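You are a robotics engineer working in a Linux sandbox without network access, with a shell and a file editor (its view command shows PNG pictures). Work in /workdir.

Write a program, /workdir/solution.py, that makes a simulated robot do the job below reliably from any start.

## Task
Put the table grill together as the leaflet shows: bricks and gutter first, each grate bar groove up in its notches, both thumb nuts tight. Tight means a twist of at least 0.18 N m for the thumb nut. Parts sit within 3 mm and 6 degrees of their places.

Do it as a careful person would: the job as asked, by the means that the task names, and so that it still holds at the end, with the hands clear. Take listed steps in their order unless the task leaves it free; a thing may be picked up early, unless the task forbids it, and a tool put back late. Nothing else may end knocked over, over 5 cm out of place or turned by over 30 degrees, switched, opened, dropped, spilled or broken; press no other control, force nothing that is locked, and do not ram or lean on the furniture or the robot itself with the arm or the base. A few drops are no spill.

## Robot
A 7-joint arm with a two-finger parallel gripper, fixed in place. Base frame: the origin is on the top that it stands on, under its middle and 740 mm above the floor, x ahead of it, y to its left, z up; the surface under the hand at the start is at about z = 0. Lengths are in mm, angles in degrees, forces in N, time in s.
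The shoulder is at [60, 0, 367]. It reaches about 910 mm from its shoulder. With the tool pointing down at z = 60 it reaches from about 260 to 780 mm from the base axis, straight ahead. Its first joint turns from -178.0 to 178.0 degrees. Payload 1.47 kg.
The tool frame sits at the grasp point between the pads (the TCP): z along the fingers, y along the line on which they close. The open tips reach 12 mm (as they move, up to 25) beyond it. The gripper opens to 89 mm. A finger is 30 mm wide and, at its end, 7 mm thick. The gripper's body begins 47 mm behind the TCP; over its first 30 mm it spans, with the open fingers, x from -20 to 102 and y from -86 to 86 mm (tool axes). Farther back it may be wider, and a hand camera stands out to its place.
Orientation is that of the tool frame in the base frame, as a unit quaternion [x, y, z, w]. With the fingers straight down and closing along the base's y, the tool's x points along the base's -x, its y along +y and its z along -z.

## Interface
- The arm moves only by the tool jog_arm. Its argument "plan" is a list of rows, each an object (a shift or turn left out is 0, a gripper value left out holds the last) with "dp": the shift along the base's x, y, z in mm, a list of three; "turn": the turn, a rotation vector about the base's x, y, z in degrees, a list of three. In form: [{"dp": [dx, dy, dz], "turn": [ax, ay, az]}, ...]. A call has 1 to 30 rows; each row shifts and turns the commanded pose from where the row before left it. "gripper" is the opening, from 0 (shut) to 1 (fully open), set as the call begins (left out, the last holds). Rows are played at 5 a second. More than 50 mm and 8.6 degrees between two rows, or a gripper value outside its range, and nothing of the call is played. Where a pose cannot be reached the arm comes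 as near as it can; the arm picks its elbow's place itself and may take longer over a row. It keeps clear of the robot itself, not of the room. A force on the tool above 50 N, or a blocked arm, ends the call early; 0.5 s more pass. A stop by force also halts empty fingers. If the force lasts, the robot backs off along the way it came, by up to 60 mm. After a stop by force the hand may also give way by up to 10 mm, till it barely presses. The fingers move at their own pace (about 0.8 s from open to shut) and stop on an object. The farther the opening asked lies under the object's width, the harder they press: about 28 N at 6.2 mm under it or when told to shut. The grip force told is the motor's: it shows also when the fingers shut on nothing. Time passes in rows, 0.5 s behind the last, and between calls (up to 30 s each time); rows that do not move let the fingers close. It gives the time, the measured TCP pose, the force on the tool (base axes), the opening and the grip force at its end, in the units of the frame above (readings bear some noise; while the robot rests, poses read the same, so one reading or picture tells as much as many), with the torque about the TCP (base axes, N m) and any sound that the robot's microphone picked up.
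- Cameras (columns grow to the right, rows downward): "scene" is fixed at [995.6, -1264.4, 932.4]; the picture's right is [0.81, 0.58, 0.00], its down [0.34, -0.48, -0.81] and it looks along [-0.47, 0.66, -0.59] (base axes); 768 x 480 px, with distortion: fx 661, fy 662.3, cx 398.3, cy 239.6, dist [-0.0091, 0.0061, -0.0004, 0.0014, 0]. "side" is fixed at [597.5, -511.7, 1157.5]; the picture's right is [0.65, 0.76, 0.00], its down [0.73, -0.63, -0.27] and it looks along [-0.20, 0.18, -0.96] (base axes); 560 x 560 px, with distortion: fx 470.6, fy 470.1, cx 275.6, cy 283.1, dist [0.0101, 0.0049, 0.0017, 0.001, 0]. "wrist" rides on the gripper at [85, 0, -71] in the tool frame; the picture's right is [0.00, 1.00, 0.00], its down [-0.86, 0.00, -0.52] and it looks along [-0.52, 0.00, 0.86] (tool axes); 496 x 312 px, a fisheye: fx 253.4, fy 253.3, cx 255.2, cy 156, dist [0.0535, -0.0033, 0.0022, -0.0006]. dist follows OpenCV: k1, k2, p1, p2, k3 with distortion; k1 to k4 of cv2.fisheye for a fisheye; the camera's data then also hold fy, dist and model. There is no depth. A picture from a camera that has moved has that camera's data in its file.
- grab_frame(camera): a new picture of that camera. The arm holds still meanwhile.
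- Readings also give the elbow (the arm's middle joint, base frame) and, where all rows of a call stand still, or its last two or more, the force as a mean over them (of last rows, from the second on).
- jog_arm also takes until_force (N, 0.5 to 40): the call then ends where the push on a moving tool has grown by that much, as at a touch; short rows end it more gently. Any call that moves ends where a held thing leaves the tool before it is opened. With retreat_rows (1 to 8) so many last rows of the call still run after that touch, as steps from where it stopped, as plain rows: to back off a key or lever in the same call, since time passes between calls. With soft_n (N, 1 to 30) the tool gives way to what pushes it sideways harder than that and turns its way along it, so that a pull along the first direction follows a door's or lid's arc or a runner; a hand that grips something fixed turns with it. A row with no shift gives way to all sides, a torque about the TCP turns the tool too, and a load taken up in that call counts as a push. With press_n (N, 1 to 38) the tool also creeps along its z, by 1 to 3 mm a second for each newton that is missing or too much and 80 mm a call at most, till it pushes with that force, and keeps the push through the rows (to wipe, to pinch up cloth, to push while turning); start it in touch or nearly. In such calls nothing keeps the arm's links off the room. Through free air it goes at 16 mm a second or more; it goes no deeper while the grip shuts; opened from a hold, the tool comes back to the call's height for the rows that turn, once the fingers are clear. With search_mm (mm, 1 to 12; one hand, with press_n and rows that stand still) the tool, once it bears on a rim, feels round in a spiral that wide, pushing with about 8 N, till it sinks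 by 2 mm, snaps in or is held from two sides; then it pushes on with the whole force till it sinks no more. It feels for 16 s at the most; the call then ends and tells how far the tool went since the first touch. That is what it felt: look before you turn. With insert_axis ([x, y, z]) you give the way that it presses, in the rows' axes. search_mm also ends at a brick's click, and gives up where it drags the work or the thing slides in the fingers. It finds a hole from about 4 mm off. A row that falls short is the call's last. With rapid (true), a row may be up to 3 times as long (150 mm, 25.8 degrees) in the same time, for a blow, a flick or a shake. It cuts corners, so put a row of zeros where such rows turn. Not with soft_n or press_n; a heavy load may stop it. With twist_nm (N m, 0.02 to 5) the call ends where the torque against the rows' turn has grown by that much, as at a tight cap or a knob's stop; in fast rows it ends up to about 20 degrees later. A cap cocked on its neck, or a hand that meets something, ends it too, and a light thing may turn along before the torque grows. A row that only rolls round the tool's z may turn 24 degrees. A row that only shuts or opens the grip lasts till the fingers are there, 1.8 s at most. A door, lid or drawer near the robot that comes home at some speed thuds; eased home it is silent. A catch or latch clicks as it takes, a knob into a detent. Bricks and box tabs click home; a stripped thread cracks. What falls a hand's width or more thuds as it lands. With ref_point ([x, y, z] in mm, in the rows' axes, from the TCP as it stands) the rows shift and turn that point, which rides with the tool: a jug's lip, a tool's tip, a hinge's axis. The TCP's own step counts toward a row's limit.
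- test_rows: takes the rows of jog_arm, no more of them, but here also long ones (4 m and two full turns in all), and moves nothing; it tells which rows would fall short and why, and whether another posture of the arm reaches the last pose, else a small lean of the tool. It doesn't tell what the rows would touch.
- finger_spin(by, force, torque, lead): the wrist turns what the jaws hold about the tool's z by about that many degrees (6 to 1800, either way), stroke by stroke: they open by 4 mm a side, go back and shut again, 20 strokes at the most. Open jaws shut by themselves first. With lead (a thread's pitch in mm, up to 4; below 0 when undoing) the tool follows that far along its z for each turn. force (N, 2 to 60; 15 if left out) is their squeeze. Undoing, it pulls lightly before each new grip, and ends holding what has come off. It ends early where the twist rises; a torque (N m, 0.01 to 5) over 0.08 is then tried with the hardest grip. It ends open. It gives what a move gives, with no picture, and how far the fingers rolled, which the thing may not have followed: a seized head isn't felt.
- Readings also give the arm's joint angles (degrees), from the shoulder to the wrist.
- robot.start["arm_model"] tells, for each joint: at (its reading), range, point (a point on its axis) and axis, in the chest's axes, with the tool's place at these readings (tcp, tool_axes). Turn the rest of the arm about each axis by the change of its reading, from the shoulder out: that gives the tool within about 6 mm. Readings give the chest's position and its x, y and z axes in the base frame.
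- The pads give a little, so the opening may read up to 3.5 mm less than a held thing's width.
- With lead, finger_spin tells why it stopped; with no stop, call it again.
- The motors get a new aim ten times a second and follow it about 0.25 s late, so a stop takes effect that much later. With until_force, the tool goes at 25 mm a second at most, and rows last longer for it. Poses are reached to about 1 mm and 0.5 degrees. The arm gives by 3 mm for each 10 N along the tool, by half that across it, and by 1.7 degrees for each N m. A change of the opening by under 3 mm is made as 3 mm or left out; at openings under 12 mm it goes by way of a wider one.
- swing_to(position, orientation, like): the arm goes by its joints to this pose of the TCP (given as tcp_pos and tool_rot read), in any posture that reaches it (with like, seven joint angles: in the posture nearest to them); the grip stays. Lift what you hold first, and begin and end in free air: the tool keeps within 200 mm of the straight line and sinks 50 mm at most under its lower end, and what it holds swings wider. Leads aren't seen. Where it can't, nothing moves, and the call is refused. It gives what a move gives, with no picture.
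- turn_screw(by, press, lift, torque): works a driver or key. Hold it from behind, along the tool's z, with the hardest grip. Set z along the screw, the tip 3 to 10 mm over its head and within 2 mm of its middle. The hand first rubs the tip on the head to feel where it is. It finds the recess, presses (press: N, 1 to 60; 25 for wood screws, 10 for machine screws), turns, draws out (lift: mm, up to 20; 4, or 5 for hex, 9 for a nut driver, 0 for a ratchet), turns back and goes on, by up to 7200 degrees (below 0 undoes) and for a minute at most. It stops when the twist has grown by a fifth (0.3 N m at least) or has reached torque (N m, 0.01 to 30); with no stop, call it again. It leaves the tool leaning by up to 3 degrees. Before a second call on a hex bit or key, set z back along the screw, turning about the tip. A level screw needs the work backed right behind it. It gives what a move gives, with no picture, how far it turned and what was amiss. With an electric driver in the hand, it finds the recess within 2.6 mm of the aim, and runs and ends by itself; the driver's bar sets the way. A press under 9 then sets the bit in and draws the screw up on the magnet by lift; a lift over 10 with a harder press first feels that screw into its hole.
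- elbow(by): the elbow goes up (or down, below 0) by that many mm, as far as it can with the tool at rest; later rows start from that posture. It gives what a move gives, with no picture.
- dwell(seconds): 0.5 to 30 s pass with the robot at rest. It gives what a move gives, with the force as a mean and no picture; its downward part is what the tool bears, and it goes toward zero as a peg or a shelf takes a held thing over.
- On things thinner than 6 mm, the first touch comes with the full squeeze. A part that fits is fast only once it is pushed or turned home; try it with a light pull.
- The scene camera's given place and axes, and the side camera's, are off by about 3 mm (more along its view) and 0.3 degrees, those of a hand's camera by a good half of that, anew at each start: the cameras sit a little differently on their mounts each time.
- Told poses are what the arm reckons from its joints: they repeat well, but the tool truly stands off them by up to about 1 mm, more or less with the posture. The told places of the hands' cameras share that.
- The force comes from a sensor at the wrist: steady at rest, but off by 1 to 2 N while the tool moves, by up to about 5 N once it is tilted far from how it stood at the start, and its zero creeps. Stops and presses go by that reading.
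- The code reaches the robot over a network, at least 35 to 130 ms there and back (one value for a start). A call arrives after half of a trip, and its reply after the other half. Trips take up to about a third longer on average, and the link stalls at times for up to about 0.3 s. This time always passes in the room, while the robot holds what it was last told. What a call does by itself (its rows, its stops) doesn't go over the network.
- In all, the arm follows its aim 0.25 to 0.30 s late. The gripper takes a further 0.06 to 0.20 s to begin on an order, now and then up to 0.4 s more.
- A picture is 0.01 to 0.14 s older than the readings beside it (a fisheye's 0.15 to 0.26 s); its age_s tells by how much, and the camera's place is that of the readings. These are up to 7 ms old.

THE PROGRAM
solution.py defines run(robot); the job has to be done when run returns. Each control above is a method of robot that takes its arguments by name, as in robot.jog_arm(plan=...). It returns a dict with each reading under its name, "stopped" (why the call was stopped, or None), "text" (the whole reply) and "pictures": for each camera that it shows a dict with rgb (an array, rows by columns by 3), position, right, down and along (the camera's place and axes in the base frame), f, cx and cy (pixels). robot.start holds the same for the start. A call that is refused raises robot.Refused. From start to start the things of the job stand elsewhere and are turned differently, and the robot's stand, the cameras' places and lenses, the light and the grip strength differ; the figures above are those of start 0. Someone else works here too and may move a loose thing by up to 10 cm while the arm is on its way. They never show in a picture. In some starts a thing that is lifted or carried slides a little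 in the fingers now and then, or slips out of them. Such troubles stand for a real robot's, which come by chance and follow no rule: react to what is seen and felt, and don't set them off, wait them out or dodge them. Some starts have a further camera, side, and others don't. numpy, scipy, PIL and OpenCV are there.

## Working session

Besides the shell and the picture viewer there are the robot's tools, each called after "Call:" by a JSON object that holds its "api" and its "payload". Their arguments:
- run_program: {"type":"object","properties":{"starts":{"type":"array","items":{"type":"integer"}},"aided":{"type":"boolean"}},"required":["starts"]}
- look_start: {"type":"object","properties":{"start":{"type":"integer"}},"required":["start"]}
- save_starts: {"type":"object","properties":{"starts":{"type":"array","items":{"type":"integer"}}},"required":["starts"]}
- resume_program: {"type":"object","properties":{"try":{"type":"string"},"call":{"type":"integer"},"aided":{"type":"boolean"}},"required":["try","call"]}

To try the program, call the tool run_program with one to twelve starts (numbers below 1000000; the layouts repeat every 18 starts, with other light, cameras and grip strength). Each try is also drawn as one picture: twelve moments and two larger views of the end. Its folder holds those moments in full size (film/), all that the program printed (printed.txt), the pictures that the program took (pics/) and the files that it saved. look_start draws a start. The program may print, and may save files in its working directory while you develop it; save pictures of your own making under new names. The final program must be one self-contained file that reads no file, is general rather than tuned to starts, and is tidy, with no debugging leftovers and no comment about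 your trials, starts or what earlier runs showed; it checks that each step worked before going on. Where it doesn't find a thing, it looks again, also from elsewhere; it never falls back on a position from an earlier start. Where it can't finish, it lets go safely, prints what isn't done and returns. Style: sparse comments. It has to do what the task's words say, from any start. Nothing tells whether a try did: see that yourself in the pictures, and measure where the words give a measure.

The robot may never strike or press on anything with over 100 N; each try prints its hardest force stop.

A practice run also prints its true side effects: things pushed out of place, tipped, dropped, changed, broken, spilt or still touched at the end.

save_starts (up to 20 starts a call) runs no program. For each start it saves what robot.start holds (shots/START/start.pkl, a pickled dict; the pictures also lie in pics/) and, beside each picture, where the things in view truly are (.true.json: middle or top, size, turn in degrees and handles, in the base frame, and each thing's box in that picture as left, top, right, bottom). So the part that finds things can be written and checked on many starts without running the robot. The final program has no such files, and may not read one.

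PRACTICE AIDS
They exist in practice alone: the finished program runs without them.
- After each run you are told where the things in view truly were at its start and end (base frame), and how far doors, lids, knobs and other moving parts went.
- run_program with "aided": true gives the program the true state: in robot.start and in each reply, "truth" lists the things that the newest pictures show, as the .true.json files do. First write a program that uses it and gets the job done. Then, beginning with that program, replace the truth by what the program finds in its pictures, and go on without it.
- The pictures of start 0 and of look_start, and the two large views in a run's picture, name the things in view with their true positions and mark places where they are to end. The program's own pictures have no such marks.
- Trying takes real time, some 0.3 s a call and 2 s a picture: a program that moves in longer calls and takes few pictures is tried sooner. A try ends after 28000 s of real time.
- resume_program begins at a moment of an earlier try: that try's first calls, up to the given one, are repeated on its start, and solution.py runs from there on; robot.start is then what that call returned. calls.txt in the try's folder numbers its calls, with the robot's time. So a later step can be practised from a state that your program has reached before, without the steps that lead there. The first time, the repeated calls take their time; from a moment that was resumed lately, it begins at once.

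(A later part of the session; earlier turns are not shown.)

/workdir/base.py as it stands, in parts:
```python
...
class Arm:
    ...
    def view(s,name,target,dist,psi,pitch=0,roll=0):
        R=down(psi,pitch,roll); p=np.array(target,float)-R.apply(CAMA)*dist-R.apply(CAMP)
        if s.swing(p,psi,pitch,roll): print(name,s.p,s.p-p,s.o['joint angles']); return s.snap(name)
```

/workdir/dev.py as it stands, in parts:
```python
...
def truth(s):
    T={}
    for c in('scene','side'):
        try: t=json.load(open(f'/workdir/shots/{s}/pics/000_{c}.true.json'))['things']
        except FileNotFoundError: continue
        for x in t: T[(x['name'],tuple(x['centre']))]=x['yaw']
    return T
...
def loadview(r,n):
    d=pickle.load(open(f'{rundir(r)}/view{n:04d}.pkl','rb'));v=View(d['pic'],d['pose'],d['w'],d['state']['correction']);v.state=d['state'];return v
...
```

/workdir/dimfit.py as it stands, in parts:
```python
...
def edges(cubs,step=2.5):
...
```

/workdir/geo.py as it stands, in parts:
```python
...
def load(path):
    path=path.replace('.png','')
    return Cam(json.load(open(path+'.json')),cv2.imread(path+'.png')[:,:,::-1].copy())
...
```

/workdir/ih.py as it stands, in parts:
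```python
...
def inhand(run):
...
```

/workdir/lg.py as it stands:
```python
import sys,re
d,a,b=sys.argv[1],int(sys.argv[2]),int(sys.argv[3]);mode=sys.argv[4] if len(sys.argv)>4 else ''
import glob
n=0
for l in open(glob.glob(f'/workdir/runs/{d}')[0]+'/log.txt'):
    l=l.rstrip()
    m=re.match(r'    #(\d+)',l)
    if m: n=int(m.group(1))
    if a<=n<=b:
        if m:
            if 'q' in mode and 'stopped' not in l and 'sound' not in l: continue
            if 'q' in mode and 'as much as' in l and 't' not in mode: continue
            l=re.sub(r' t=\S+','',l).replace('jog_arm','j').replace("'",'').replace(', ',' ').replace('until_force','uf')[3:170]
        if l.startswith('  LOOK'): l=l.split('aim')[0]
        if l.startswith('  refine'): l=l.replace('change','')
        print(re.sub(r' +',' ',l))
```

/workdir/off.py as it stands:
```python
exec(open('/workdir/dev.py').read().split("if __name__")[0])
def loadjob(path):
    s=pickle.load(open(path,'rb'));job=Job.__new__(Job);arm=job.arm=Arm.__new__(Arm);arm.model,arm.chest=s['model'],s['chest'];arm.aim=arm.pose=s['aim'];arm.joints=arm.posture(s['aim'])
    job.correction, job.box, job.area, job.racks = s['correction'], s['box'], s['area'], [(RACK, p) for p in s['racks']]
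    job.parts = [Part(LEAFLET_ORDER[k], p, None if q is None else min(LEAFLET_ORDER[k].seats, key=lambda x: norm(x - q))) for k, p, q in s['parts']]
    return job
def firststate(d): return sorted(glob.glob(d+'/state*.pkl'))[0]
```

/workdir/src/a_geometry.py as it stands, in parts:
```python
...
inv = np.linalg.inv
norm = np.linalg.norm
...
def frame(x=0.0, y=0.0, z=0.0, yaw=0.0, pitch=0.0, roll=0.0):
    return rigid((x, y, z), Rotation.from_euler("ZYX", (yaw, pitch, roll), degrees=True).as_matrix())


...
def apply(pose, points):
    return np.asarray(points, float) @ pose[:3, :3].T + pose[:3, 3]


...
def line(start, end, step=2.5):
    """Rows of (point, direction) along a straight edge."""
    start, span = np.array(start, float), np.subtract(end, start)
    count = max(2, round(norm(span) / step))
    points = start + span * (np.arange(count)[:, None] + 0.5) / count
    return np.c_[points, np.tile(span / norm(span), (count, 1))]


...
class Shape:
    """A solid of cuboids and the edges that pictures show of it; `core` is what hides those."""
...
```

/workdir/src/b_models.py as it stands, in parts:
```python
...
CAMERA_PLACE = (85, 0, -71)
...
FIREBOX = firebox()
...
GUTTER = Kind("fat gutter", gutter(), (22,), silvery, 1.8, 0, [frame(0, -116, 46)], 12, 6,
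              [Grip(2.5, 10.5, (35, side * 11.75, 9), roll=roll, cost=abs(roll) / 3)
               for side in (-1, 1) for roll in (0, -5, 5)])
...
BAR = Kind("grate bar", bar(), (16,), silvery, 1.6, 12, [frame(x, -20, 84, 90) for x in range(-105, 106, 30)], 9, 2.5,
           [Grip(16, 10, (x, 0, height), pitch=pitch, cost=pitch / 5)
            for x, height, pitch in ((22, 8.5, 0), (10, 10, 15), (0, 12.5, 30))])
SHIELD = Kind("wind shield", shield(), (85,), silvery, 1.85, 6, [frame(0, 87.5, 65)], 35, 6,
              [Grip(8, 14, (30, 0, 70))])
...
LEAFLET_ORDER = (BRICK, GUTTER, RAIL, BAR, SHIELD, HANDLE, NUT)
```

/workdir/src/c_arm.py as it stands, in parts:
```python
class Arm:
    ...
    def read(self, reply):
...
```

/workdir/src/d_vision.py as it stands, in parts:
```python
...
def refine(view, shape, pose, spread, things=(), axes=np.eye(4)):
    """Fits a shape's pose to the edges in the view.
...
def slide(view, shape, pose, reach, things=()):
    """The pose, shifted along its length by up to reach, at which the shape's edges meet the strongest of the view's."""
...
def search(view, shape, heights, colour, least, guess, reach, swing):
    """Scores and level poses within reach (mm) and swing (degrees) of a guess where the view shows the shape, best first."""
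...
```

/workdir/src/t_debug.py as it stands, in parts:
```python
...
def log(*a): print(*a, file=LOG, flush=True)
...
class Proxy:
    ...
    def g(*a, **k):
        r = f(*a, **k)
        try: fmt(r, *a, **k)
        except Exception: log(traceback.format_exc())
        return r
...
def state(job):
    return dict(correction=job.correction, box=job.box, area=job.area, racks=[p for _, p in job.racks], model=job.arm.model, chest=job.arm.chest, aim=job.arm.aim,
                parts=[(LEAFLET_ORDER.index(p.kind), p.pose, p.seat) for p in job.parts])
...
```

View /workdir/v/a.png

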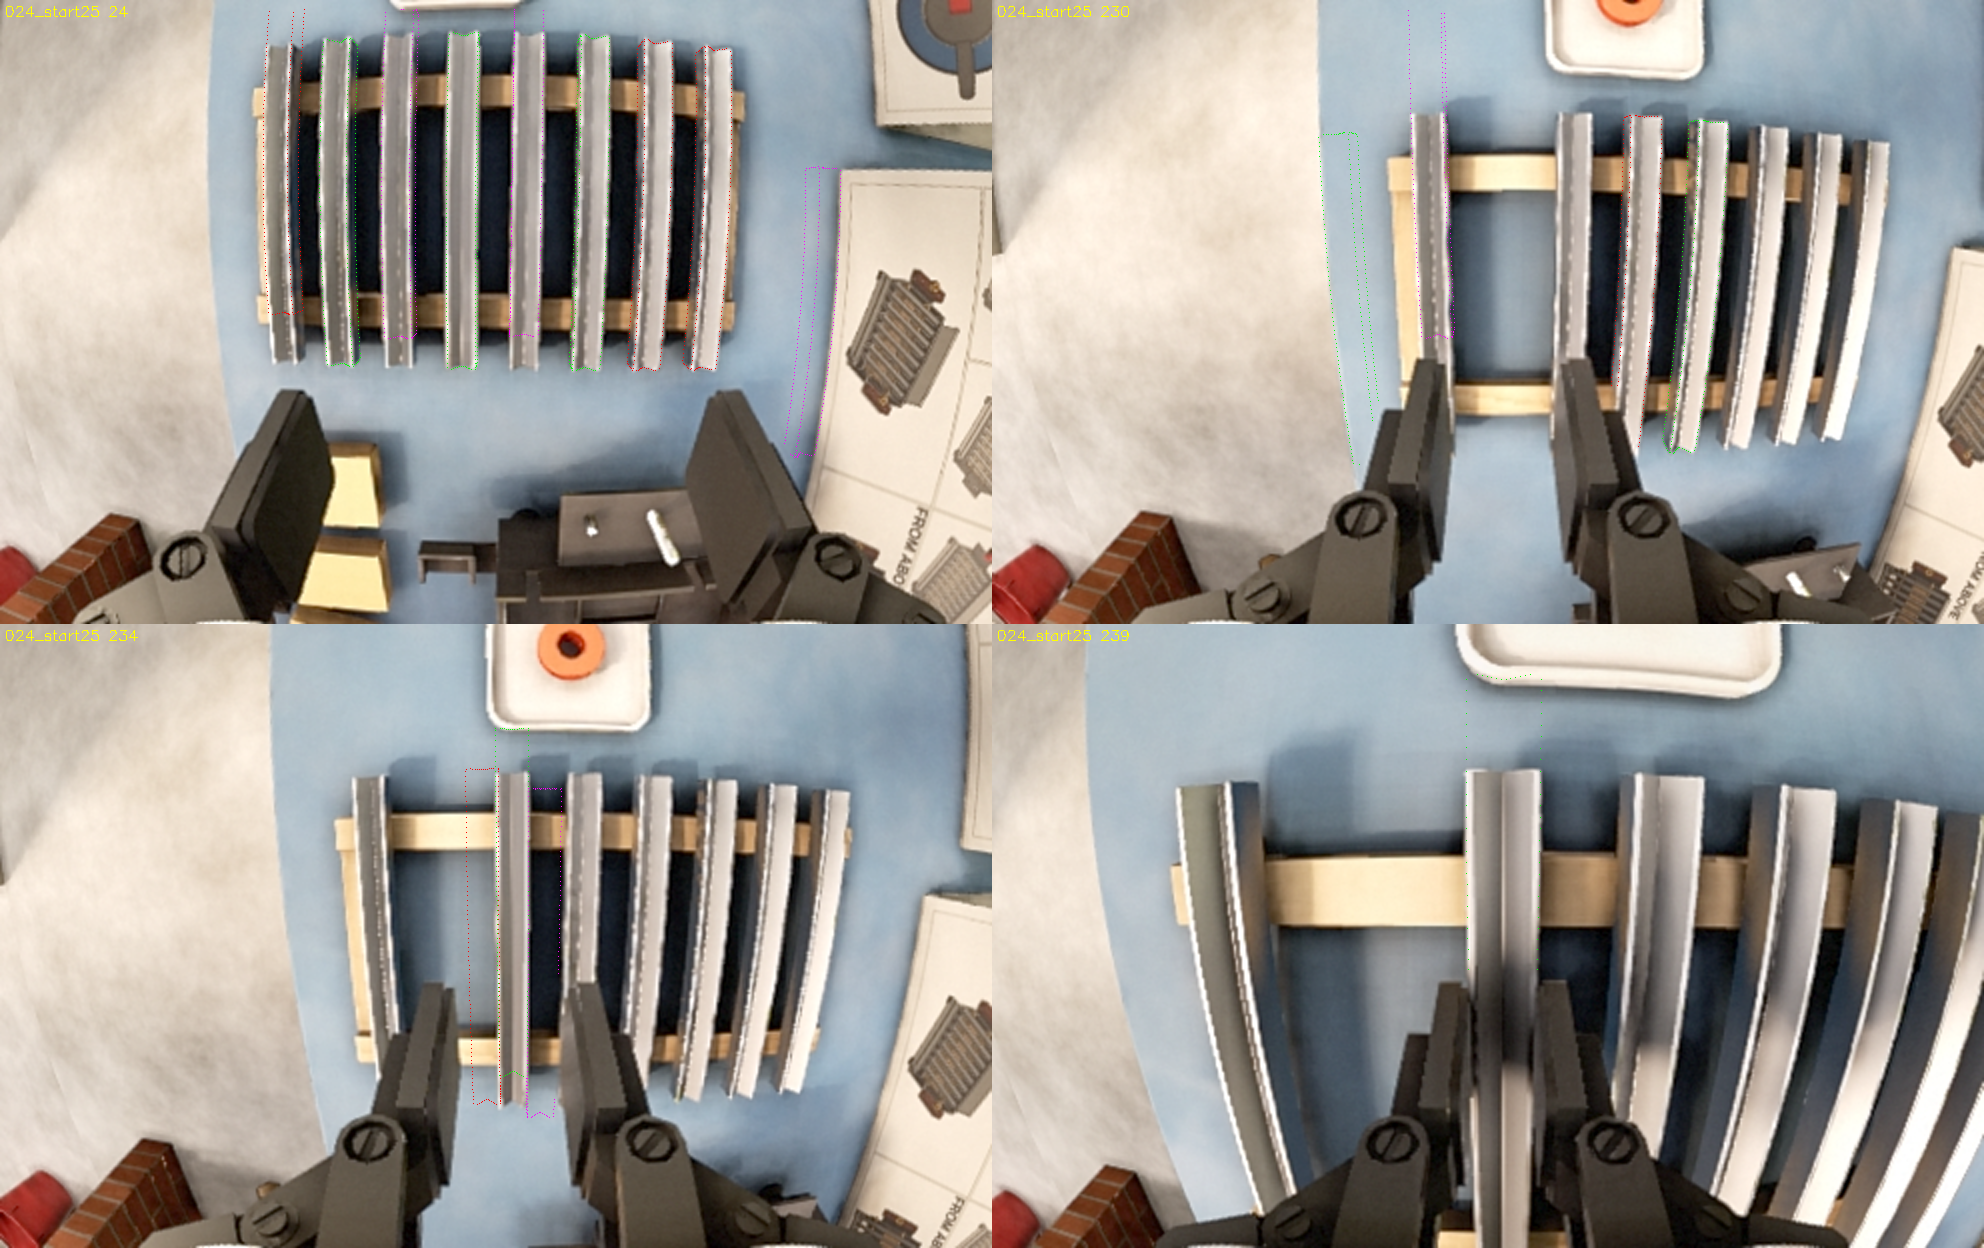

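```bash
cd /workdir && cat > sl.py <<'EOF'
exec(open('/workdir/off.py').read())
from multiprocessing import Pool
KIND={k.name:k for k in LEAFLET_ORDER}
def slide2(view, shape, pose, things, reach=60, sat=25, th=0.5):
    half, top = shape.bounds[0, 0, 1], shape.edges[shape.edges[:, 3] == 1][:, 2].max()
    side = shape.bounds[0, 1, 1]
    ridges = np.vstack([line((-half - reach, y, top), (half + reach, y, top), 1) for y in (-side, side)])
    traces = view.traces(Shape(shape.solid, ridges, shape.core), pose, things, 1)
    if not traces: return pose
    x = apply(inv(pose), traces.points)[:, 0]
    strength = np.minimum(norm(traces.slope, axis=2).max(1) / sat, 1)
    shifts = np.arange(-reach, reach + 1)
    merit = (np.abs(x - shifts[:, None]) < half) @ (strength - th*np.median(strength[np.abs(x)<half])) - 0.01 * np.abs(shifts)
    return pose @ frame(shifts[merit.argmax()])
def one(d):
    out=[];L=open(d+'/log.txt').read().split('\n');job=loadjob(firststate(d));s=int(d.split('start')[1])%18;T=truth(s)
    prep=int(firststate(d)[-8:-4]);jobs=[];kind=None
    for l in L:
        if l.startswith('  plan'): kind=KIND[l[7:].split(' grip')[0]]
        if 'left the tool' in l or 'PUT BACK' in l: break
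        if l.startswith('  LOOK'):
            n=int(l.split()[1])
            if 12<n<=prep: jobs+=[(n,k,'s') for k in (BAR,GUTTER,SHIELD)]
            elif kind in (BAR,GUTTER,SHIELD): jobs.append((n,kind,'h'));kind=None
            else: kind=None
    for n,kind,mode in jobs:
        v=loadview(d,n)
        if mode=='s': guess=frame(*apply(v.tool@frame(*CAMERA_PLACE),(-150,0,250))[:2],kind.rest,90*(kind is BAR));reach,swing=230,30
        else:
            ps=[p for k,p,q in v.state['parts'] if LEAFLET_ORDER[k] is kind and q is None];guess=max(ps,key=lambda p:norm(p[:2,3]));reach,swing=20,8
        things=[(FIREBOX,job.box)]
        for score,pose in search(v,kind.shape,kind.levels,kind.colour,kind.merit-1.3,guess,reach,swing)[:10 if kind is BAR else 2]:
            c=min((apply(inv(pose),c) for (nm,c) in T if nm==kind.name),key=lambda c:abs(c[1])+abs(c[0])/20)
            if abs(c[1])>7 or abs(c[0])>70: continue
            c=apply(pose,c)
            pose,share=refine(v,kind.shape,pose,(4,4,0,0,0,3),things);row=[apply(inv(pose),c)[0]];sh=[]
            for f in (lambda p:slide(v,kind.shape,p,8,things),lambda p:slide2(v,kind.shape,p,things),lambda p:slide2(v,kind.shape,p,things,sat=40),lambda p:slide(v,kind.shape,slide2(v,kind.shape,p,things,sat=40),4,things)):
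                q,share=refine(v,kind.shape,f(pose),(1.5,1,0,0,0,1),things);row.append(apply(inv(q),c)[0]);sh.append(share)
            out.append((d[-11:],n,kind.name,mode,score,row,sh))
    return out
if __name__=='__main__':
    ds=[d for r in sys.argv[1:] for d in sorted(glob.glob(f'/workdir/runs/{r}*'))]
    with Pool(2) as p: R=sum(p.map(one,ds,1),[])
    pickle.dump(R,open('/workdir/sl.pkl','wb'))
    for k in (BAR,GUTTER,SHIELD):
        for m in 'sh':
            E=np.abs([r[5] for r in R if r[2]==k.name and r[3]==m])
            if len(E): print(k.name,m,len(E),'med',np.median(E,0),'>3',(E>3).sum(0),'>8',(E>8).sum(0))
EOF
time python sl.py 020 022 024
```

```text
grate bar s 345 med [0.77 0.72 0.71 0.68 0.65] >3 [60 47 46 31 21] >8 [49 46 33 17 18]
grate bar h 98 med [0.7  0.68 0.66 0.64 0.66] >3 [6 3 0 0 0] >8 [3 2 0 0 0]
fat gutter s 66 med [0.76 0.73 0.71 0.66 0.73] >3 [6 7 2 2 3] >8 [3 3 1 1 1]
fat gutter h 20 med [0.45 0.46 0.41 0.41 0.45] >3 [0 2 0 0 0] >8 [0 0 0 0 0]
wind shield s 63 med [1.21 1.24 1.32 1.26 1.24] >3 [2 2 5 3 2] >8 [1 1 2 1 1]
wind shield h 24 med [1.28 1.29 1.2  1.2  1.24] >3 [3 3 2 2 1] >8 [3 3 1 1 1]
real	2m45.131s
user	5m18.175s
sys	0m4.994s
```

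```bash
cd /workdir && python - <<'EOF'
import pickle,numpy as np
np.set_printoptions(precision=2,suppress=True)
R=pickle.load(open('sl.pkl','rb'));M={'grate bar':1.6,'fat gutter':1.8,'wind shield':1.85}
for j in (2,3):
    print('variant',j)
    for r in R:
        ok=r[4]+r[6][j]>M[r[2]]-0.3*(r[3]=='h') and r[6][j]>0.5-0.3*(r[3]=='h')
        if ok and abs(r[5][j+1])>3 or (r[3]=='h' and not ok): print(ok,*r[:4],'%.2f'%r[4],np.array(r[5]),np.array(r[6]))
for k in M:
    for m in 'sh':
        print(k,m,np.percentile([[r[6][0],r[6][2],r[6][3]] for r in R if r[2]==k and r[3]==m and abs(r[5][4])<3],[2,10,50],axis=0).T.ravel())
EOF
```

```text
variant 2
True /020_start3 15 grate bar s 1.31 [1.07 1.16 5.14 3.22 2.01] [0.8  0.4  0.65 0.75]
True /020_start3 15 grate bar s 1.09 [ 1.43  1.81 33.06  3.7   2.08] [0.74 0.28 0.77 0.77]
True /020_start4 15 grate bar s 1.11 [-6.94 -9.    4.1   3.22  1.62] [0.44 0.4  0.54 0.61]
True /020_start7 15 grate bar s 1.12 [-2.91 -2.24  9.04  6.91  7.77] [0.79 0.65 0.55 0.58]
True 022_start18 15 grate bar s 1.51 [ 1.08  1.1  17.67  3.38  1.28] [0.77 0.46 0.6  0.77]
True 022_start18 15 grate bar s 1.28 [ 1.2   1.41 34.83 34.34 34.12] [0.82 0.61 0.65 0.65]
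True 022_start19 15 grate bar s 1.21 [ 0.33  0.38 23.12 19.08 20.17] [0.77 0.41 0.52 0.52]
True 022_start20 383 wind shield h 1.00 [-14.51 -23.02  -5.22  -3.34   1.02] [0.63 0.26 0.58 0.49]
False 022_start21 370 wind shield h 0.58 [19.32 19.04  1.04  1.04  2.  ] [0.43 0.32 0.32 0.4 ]
True 024_start22 15 grate bar s 1.19 [-5.36 -0.06  4.84  4.11  2.69] [0.68 0.39 0.61 0.72]
True 024_start24 15 grate bar s 1.51 [-0.12 -0.05  6.01  4.18  4.08] [0.62 0.47 0.51 0.5 ]
True 024_start24 15 grate bar s 1.30 [ 1.89  2.14 20.5   3.07  2.56] [0.72 0.58 0.72 0.72]
False 024_start26 383 wind shield h 0.60 [  2.04   2.06 -30.92 -30.92 -30.92] [0.45 0.01 0.01 0.01]
variant 3
True /020_start7 15 grate bar s 1.46 [-1.84 -1.23  8.54  7.71  8.4 ] [0.76 0.65 0.48 0.58]
True /020_start7 15 grate bar s 1.12 [-2.91 -2.24  9.04  6.91  7.77] [0.79 0.65 0.55 0.58]
True 022_start18 15 grate bar s 1.28 [ 1.2   1.41 34.83 34.34 34.12] [0.82 0.61 0.65 0.65]
True 022_start19 15 grate bar s 1.21 [ 0.33  0.38 23.12 19.08 20.17] [0.77 0.41 0.52 0.52]
True 022_start20 15 grate bar s 1.08 [-16.48 -21.43   9.97   9.97  10.83] [0.45 0.51 0.51 0.57]
False 022_start20 383 wind shield h 1.00 [-14.51 -23.02  -5.22  -3.34   1.02] [0.63 0.26 0.58 0.49]
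False 022_start21 370 wind shield h 0.58 [19.32 19.04  1.04  1.04  2.  ] [0.43 0.32 0.32 0.4 ]
True 024_start24 15 grate bar s 1.51 [-0.12 -0.05  6.01  4.18  4.08] [0.62 0.47 0.51 0.5 ]
False 024_start26 383 wind shield h 0.60 [  2.04   2.06 -30.92 -30.92 -30.92] [0.45 0.01 0.01 0.01]
grate bar s [0.11 0.44 0.74 0.34 0.6  0.76 0.51 0.63 0.76]
grate bar h [0.64 0.73 0.87 0.59 0.74 0.87 0.66 0.74 0.87]
fat gutter s [0.45 0.55 0.73 0.45 0.55 0.7  0.51 0.57 0.71]
fat gutter h [0.69 0.74 0.88 0.62 0.75 0.89 0.69 0.75 0.88]
wind shield s [0.48 0.56 0.66 0.45 0.56 0.66 0.55 0.57 0.66]
wind shield h [0.35 0.5  0.65 0.4  0.58 0.66 0.43 0.51 0.65]
```

```bash
cd /workdir && cat > slides.py <<'EOF'
import sys,glob,re,numpy as np
np.set_printoptions(precision=1,suppress=True)
for d in [d for r in sys.argv[1:] for d in sorted(glob.glob(f'/workdir/runs/{r}*'))]:
    cur=[];g=None;picks=0;out=[]
    L=open(d+'/log.txt').read().split('\n')
    for i,l in enumerate(L):
        if l.startswith('  plan'): name=l[7:].split(' grip')[0];gi=l.split('grip ')[1].split()[0]
        if l.startswith('  LOOK'): cur=[];n=l.split()[1]
        if l.startswith('  TRUE in hand') and name in l:
            cur.append((np.array(re.search(r'\[(.*)\]',l).group(1).split(),float),int(l.split('tilt')[1])))
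        if l.startswith('  INHAND') and cur:
            c=min(cur,key=lambda c:abs(c[0][1])+abs(c[0][0])/3)
            if 'grasp' in l: g=c;picks+=1
            elif g is not None:
                dd=c[0]-g[0]
                if abs(dd[0])>2.2 or abs(dd[2])>1.6 or c[1]>g[1]+1:
                    res=next((x.split()[1:] for x in L[i:] if x.startswith(('  LOWER','PUT'))),'')
                    out.append(f'{name[-5:]} g{gi} n{n} dx {dd[0]:.1f} dz {dd[2]:.1f} tilt {c[1]} share {l.split()[-2]} {res}')
    print(d.split('/')[-1],picks,*out,sep='\n    ' if out else ' ')
EOF
python slides.py 024; python - <<'EOF'
exec(open('/workdir/ih.py').read().split("if __name__=='__main__':\n    D=")[0])
for d,n,name,held,t,first,cz in inhand('020')+inhand('022'):
    if first and t is not None and (abs(t[2])>1.6 or t[3]>1): print(d[-11:],n,name,[i for i,g in enumerate(KIND[name].grips) if np.allclose(inv(g.pose),held)],t)
EOF
```

```text
024_start22
    15
    utter g3 n136 dx -0.7 dz 4.4 tilt 4 share 0.77 ['False', '29']
     rail g0 n282 dx -0.1 dz 3.8 tilt 0 share 0.46 ['True', '5']
    e bar g0 n474 dx 1.5 dz 4.9 tilt 4 share 0.62 ['False', '20']
024_start23
    19
    utter g3 n147 dx -0.1 dz 1.8 tilt 2 share 0.92 ['True', '9']
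     rail g0 n191 dx -0.7 dz 1.6 tilt 0 share 0.79 ['True', '1']
024_start24 2
024_start25 20
024_start26 15
024_start27 17
024_start28 4
024_start29
    16
     rail g0 n127 dx 0.5 dz 1.9 tilt 0 share 0.64 ['True', '1']
020_start10 249 grate bar [0] [ 1.91 -0.63 -4.71  4.  ]
/020_start2 274 grate bar [0] [ 0.66 -0.5  -1.61  0.  ]
/020_start4 72 firebrick [1, 3] [ 0.26 -0.76 -2.13  1.  ]
/020_start4 90 fat gutter [1] [ 1.09  0.79 -1.21  5.  ]
/020_start4 186 grate bar [2] [0.69 0.29 2.12 0.  ]
/020_start6 54 firebrick [1, 3] [ 0.5   0.2  -3.03  0.  ]
/020_start8 90 fat gutter [3] [-1.68  0.07 -2.15  2.  ]
022_start18 159 notched rail [0] [ 0.09 -0.49 -2.98  0.  ]
```

```bash
cd /workdir && python lg.py 024_start29 324 385 q | cut -c1-130 | grep -v "^ slide" | awk '/TRY/{sub(/rot.*F/,"F"); print; next} /refine/&&/share 0.[0-3]/{next} {print}' | head -60; python lg.py 024_start22 136 225 q | grep TRY | sed 's/rot.*F/F/' | head -8
```

```text
 #325 j 4 {} p=[155.2 -691.4 178.9] w=0.0/20.1 F=[-0.3 0.3 -0.7] M=[-0.05 -0.04 0.0] stopped in row 4: the held thing left the too
 plan grate bar grip 0 take psi -90 give psi -3
 LOOK 332 
 search grate bar [1.32 0.46]
 refine grate bar share 0.43 [ 0.84 0.19 -0. 0. -0. -0.03] at [ 171.47 -675.23 12. ] -91.82
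 refine grate bar share 0.81 [-0.19 0.04 -0. 0. 0. -0.01] at [ 171.69 -669.54 12. ] -91.83
 refine grate bar share 0.50 [0.72 1.31 0. 0. 0. 0.18] at [ 142.62 -649.1 12. ] -89.61
 refine grate bar share 0.50 [-0.43 0. 0. 0. -0. -0. ] at [ 142.62 -649.17 12. ] -89.61
 plan grate bar grip 0 take psi -92 give psi -3
 LOOK 336 
 search grate bar [1.46]
 refine grate bar share 0.77 [ 0.12 0.07 -0. -0. 0. 0.34] at [ 171.75 -669.66 12. ] -91.50
 refine grate bar share 0.81 [-0.23 0. -0. -0. 0. -0. ] at [ 171.75 -669.68 12. ] -91.50
 LOOK 341 
 TRUE in hand grate bar [-21.53 0.11 27.81] yaw -0 tilt 73
 refine grate bar share 0.67 [-0.12 0.11 0.16 -0.01 -0.03 0.05] at [ 171.06 -669.66 11.76] -91.83
 INHAND grate bar 0.67 grasp
 HELD True
 LOOK 346 
 TRUE in hand grate bar [-21.34 -0.02 27.9 ] yaw 0 tilt 73
 refine grate bar share 0.48 [ 0.12 0.37 0.27 -0.02 -0.04 0.28] at [ 253.5 -259.3 154.6] -3.77
 INHAND grate bar 0.48 lifted
 refine box share 0.79 [-0.48 0.07 0. 0. 0. -0.02] at [ 227.27 -363.14 0.02] 86.76
 box off [-0.48 0.07 -0.02]
 TRY uvz [-0.01 -0.32 4.76] F [-0.32 0.28 -1.6 ] M [-0.06 -0. 0. ]
 TRY uvz [-0.3 -0.54 4.26] F [-0.21 0.19 -0.4 ] M [-0.05 0.02 0. ]
 TRY uvz [-0.28 0.77 4.46] F [-0.5 -0.03 -0.9 ] M [-0.06 0.02 -0.02]
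 TRY uvz [-1.33 0.01 4.06] F [-0.6 0.07 -0.8 ] M [-0.06 -0.02 -0.01]
 TRY uvz [ 0.61 -0.78 4.56] F [-0.61 0.17 -0.8 ] M [-0.08 -0.01 -0.01]
 TRY uvz [0.5 1.31 4.66] F [ 0.2 0.01 -1.8 ] M [-0.02 0.05 -0.01]
 TRY uvz [-0.98 -0.87 3.96] F [-0.3 -0.02 -1.2 ] M [-0.06 0.04 -0.02]
 TRY uvz [1.34 0.46 4.46] F [-0.32 0.38 -0.5 ] M [-0.07 0.01 -0.01]
 TRY uvz [-1.88 0.88 3.06] F [-0.41 0.18 -1.1 ] M [-0.06 0.02 -0.01]
 TRY uvz [-0.03 -1.82 3.56] F [-0.5 0.07 -1. ] M [-0.06 0.03 -0.02]
 TRY uvz [-0.15 2.08 3.66] F [ 0.21 -0.19 -1.7 ] M [ 0.01 0.04 -0. ]
 TRY uvz [-1.99 -0.73 1.86] F [ 0.09 0.2 -1.9 ] M [-0.04 0.02 0. ]
 LOWER True 12
 LOOK 386 
 refine grate bar share 0.49 [-0.26 2.07 0.09 -0.01 0.03 -0.57] at [ 253.12 -256.89 84.12] -3.79
 SEATED True
DONE grate bar call 386 real 668
 plan wind shield grip 0 take psi 6 give psi -93
 TRY uvz [-0.26 -0.18 21.36] F [ 0.29 -0.12 -0.6 ] M [ 0.01 0.08 -0.01]
 TRY uvz [-0.06 -0.19 20.96] F [ 0.08 -0.21 -0.3 ] M [ 0.03 0.01 -0.01]
 TRY uvz [ 0.83 0.94 20.36] F [0.71 0.04 0.1 ] M [-0.02 -0.06 -0.05]
 TRY uvz [-1.43 0.32 20.26] F [ 0.41 0.07 -0.7 ] M [-0.02 0.09 -0.01]
 TRY uvz [ 0.5 -0.74 19.66] F [ 0.19 -0.12 0.5 ] M [ 0.03 -0.05 -0.01]
 TRY uvz [-0.56 1.15 19.96] F [ 0.09 -0.11 -0.3 ] M [ 0.02 -0.01 0. ]
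 TRY uvz [-0.95 -1.23 20.36] F [ 0.29 -0.12 -0.7 ] M [ 0.02 0.08 -0.01]
 TRY uvz [ 0.85 -0.07 19.06] F [0.32 0.28 0.5 ] M [-0.02 -0.06 -0.01]
```

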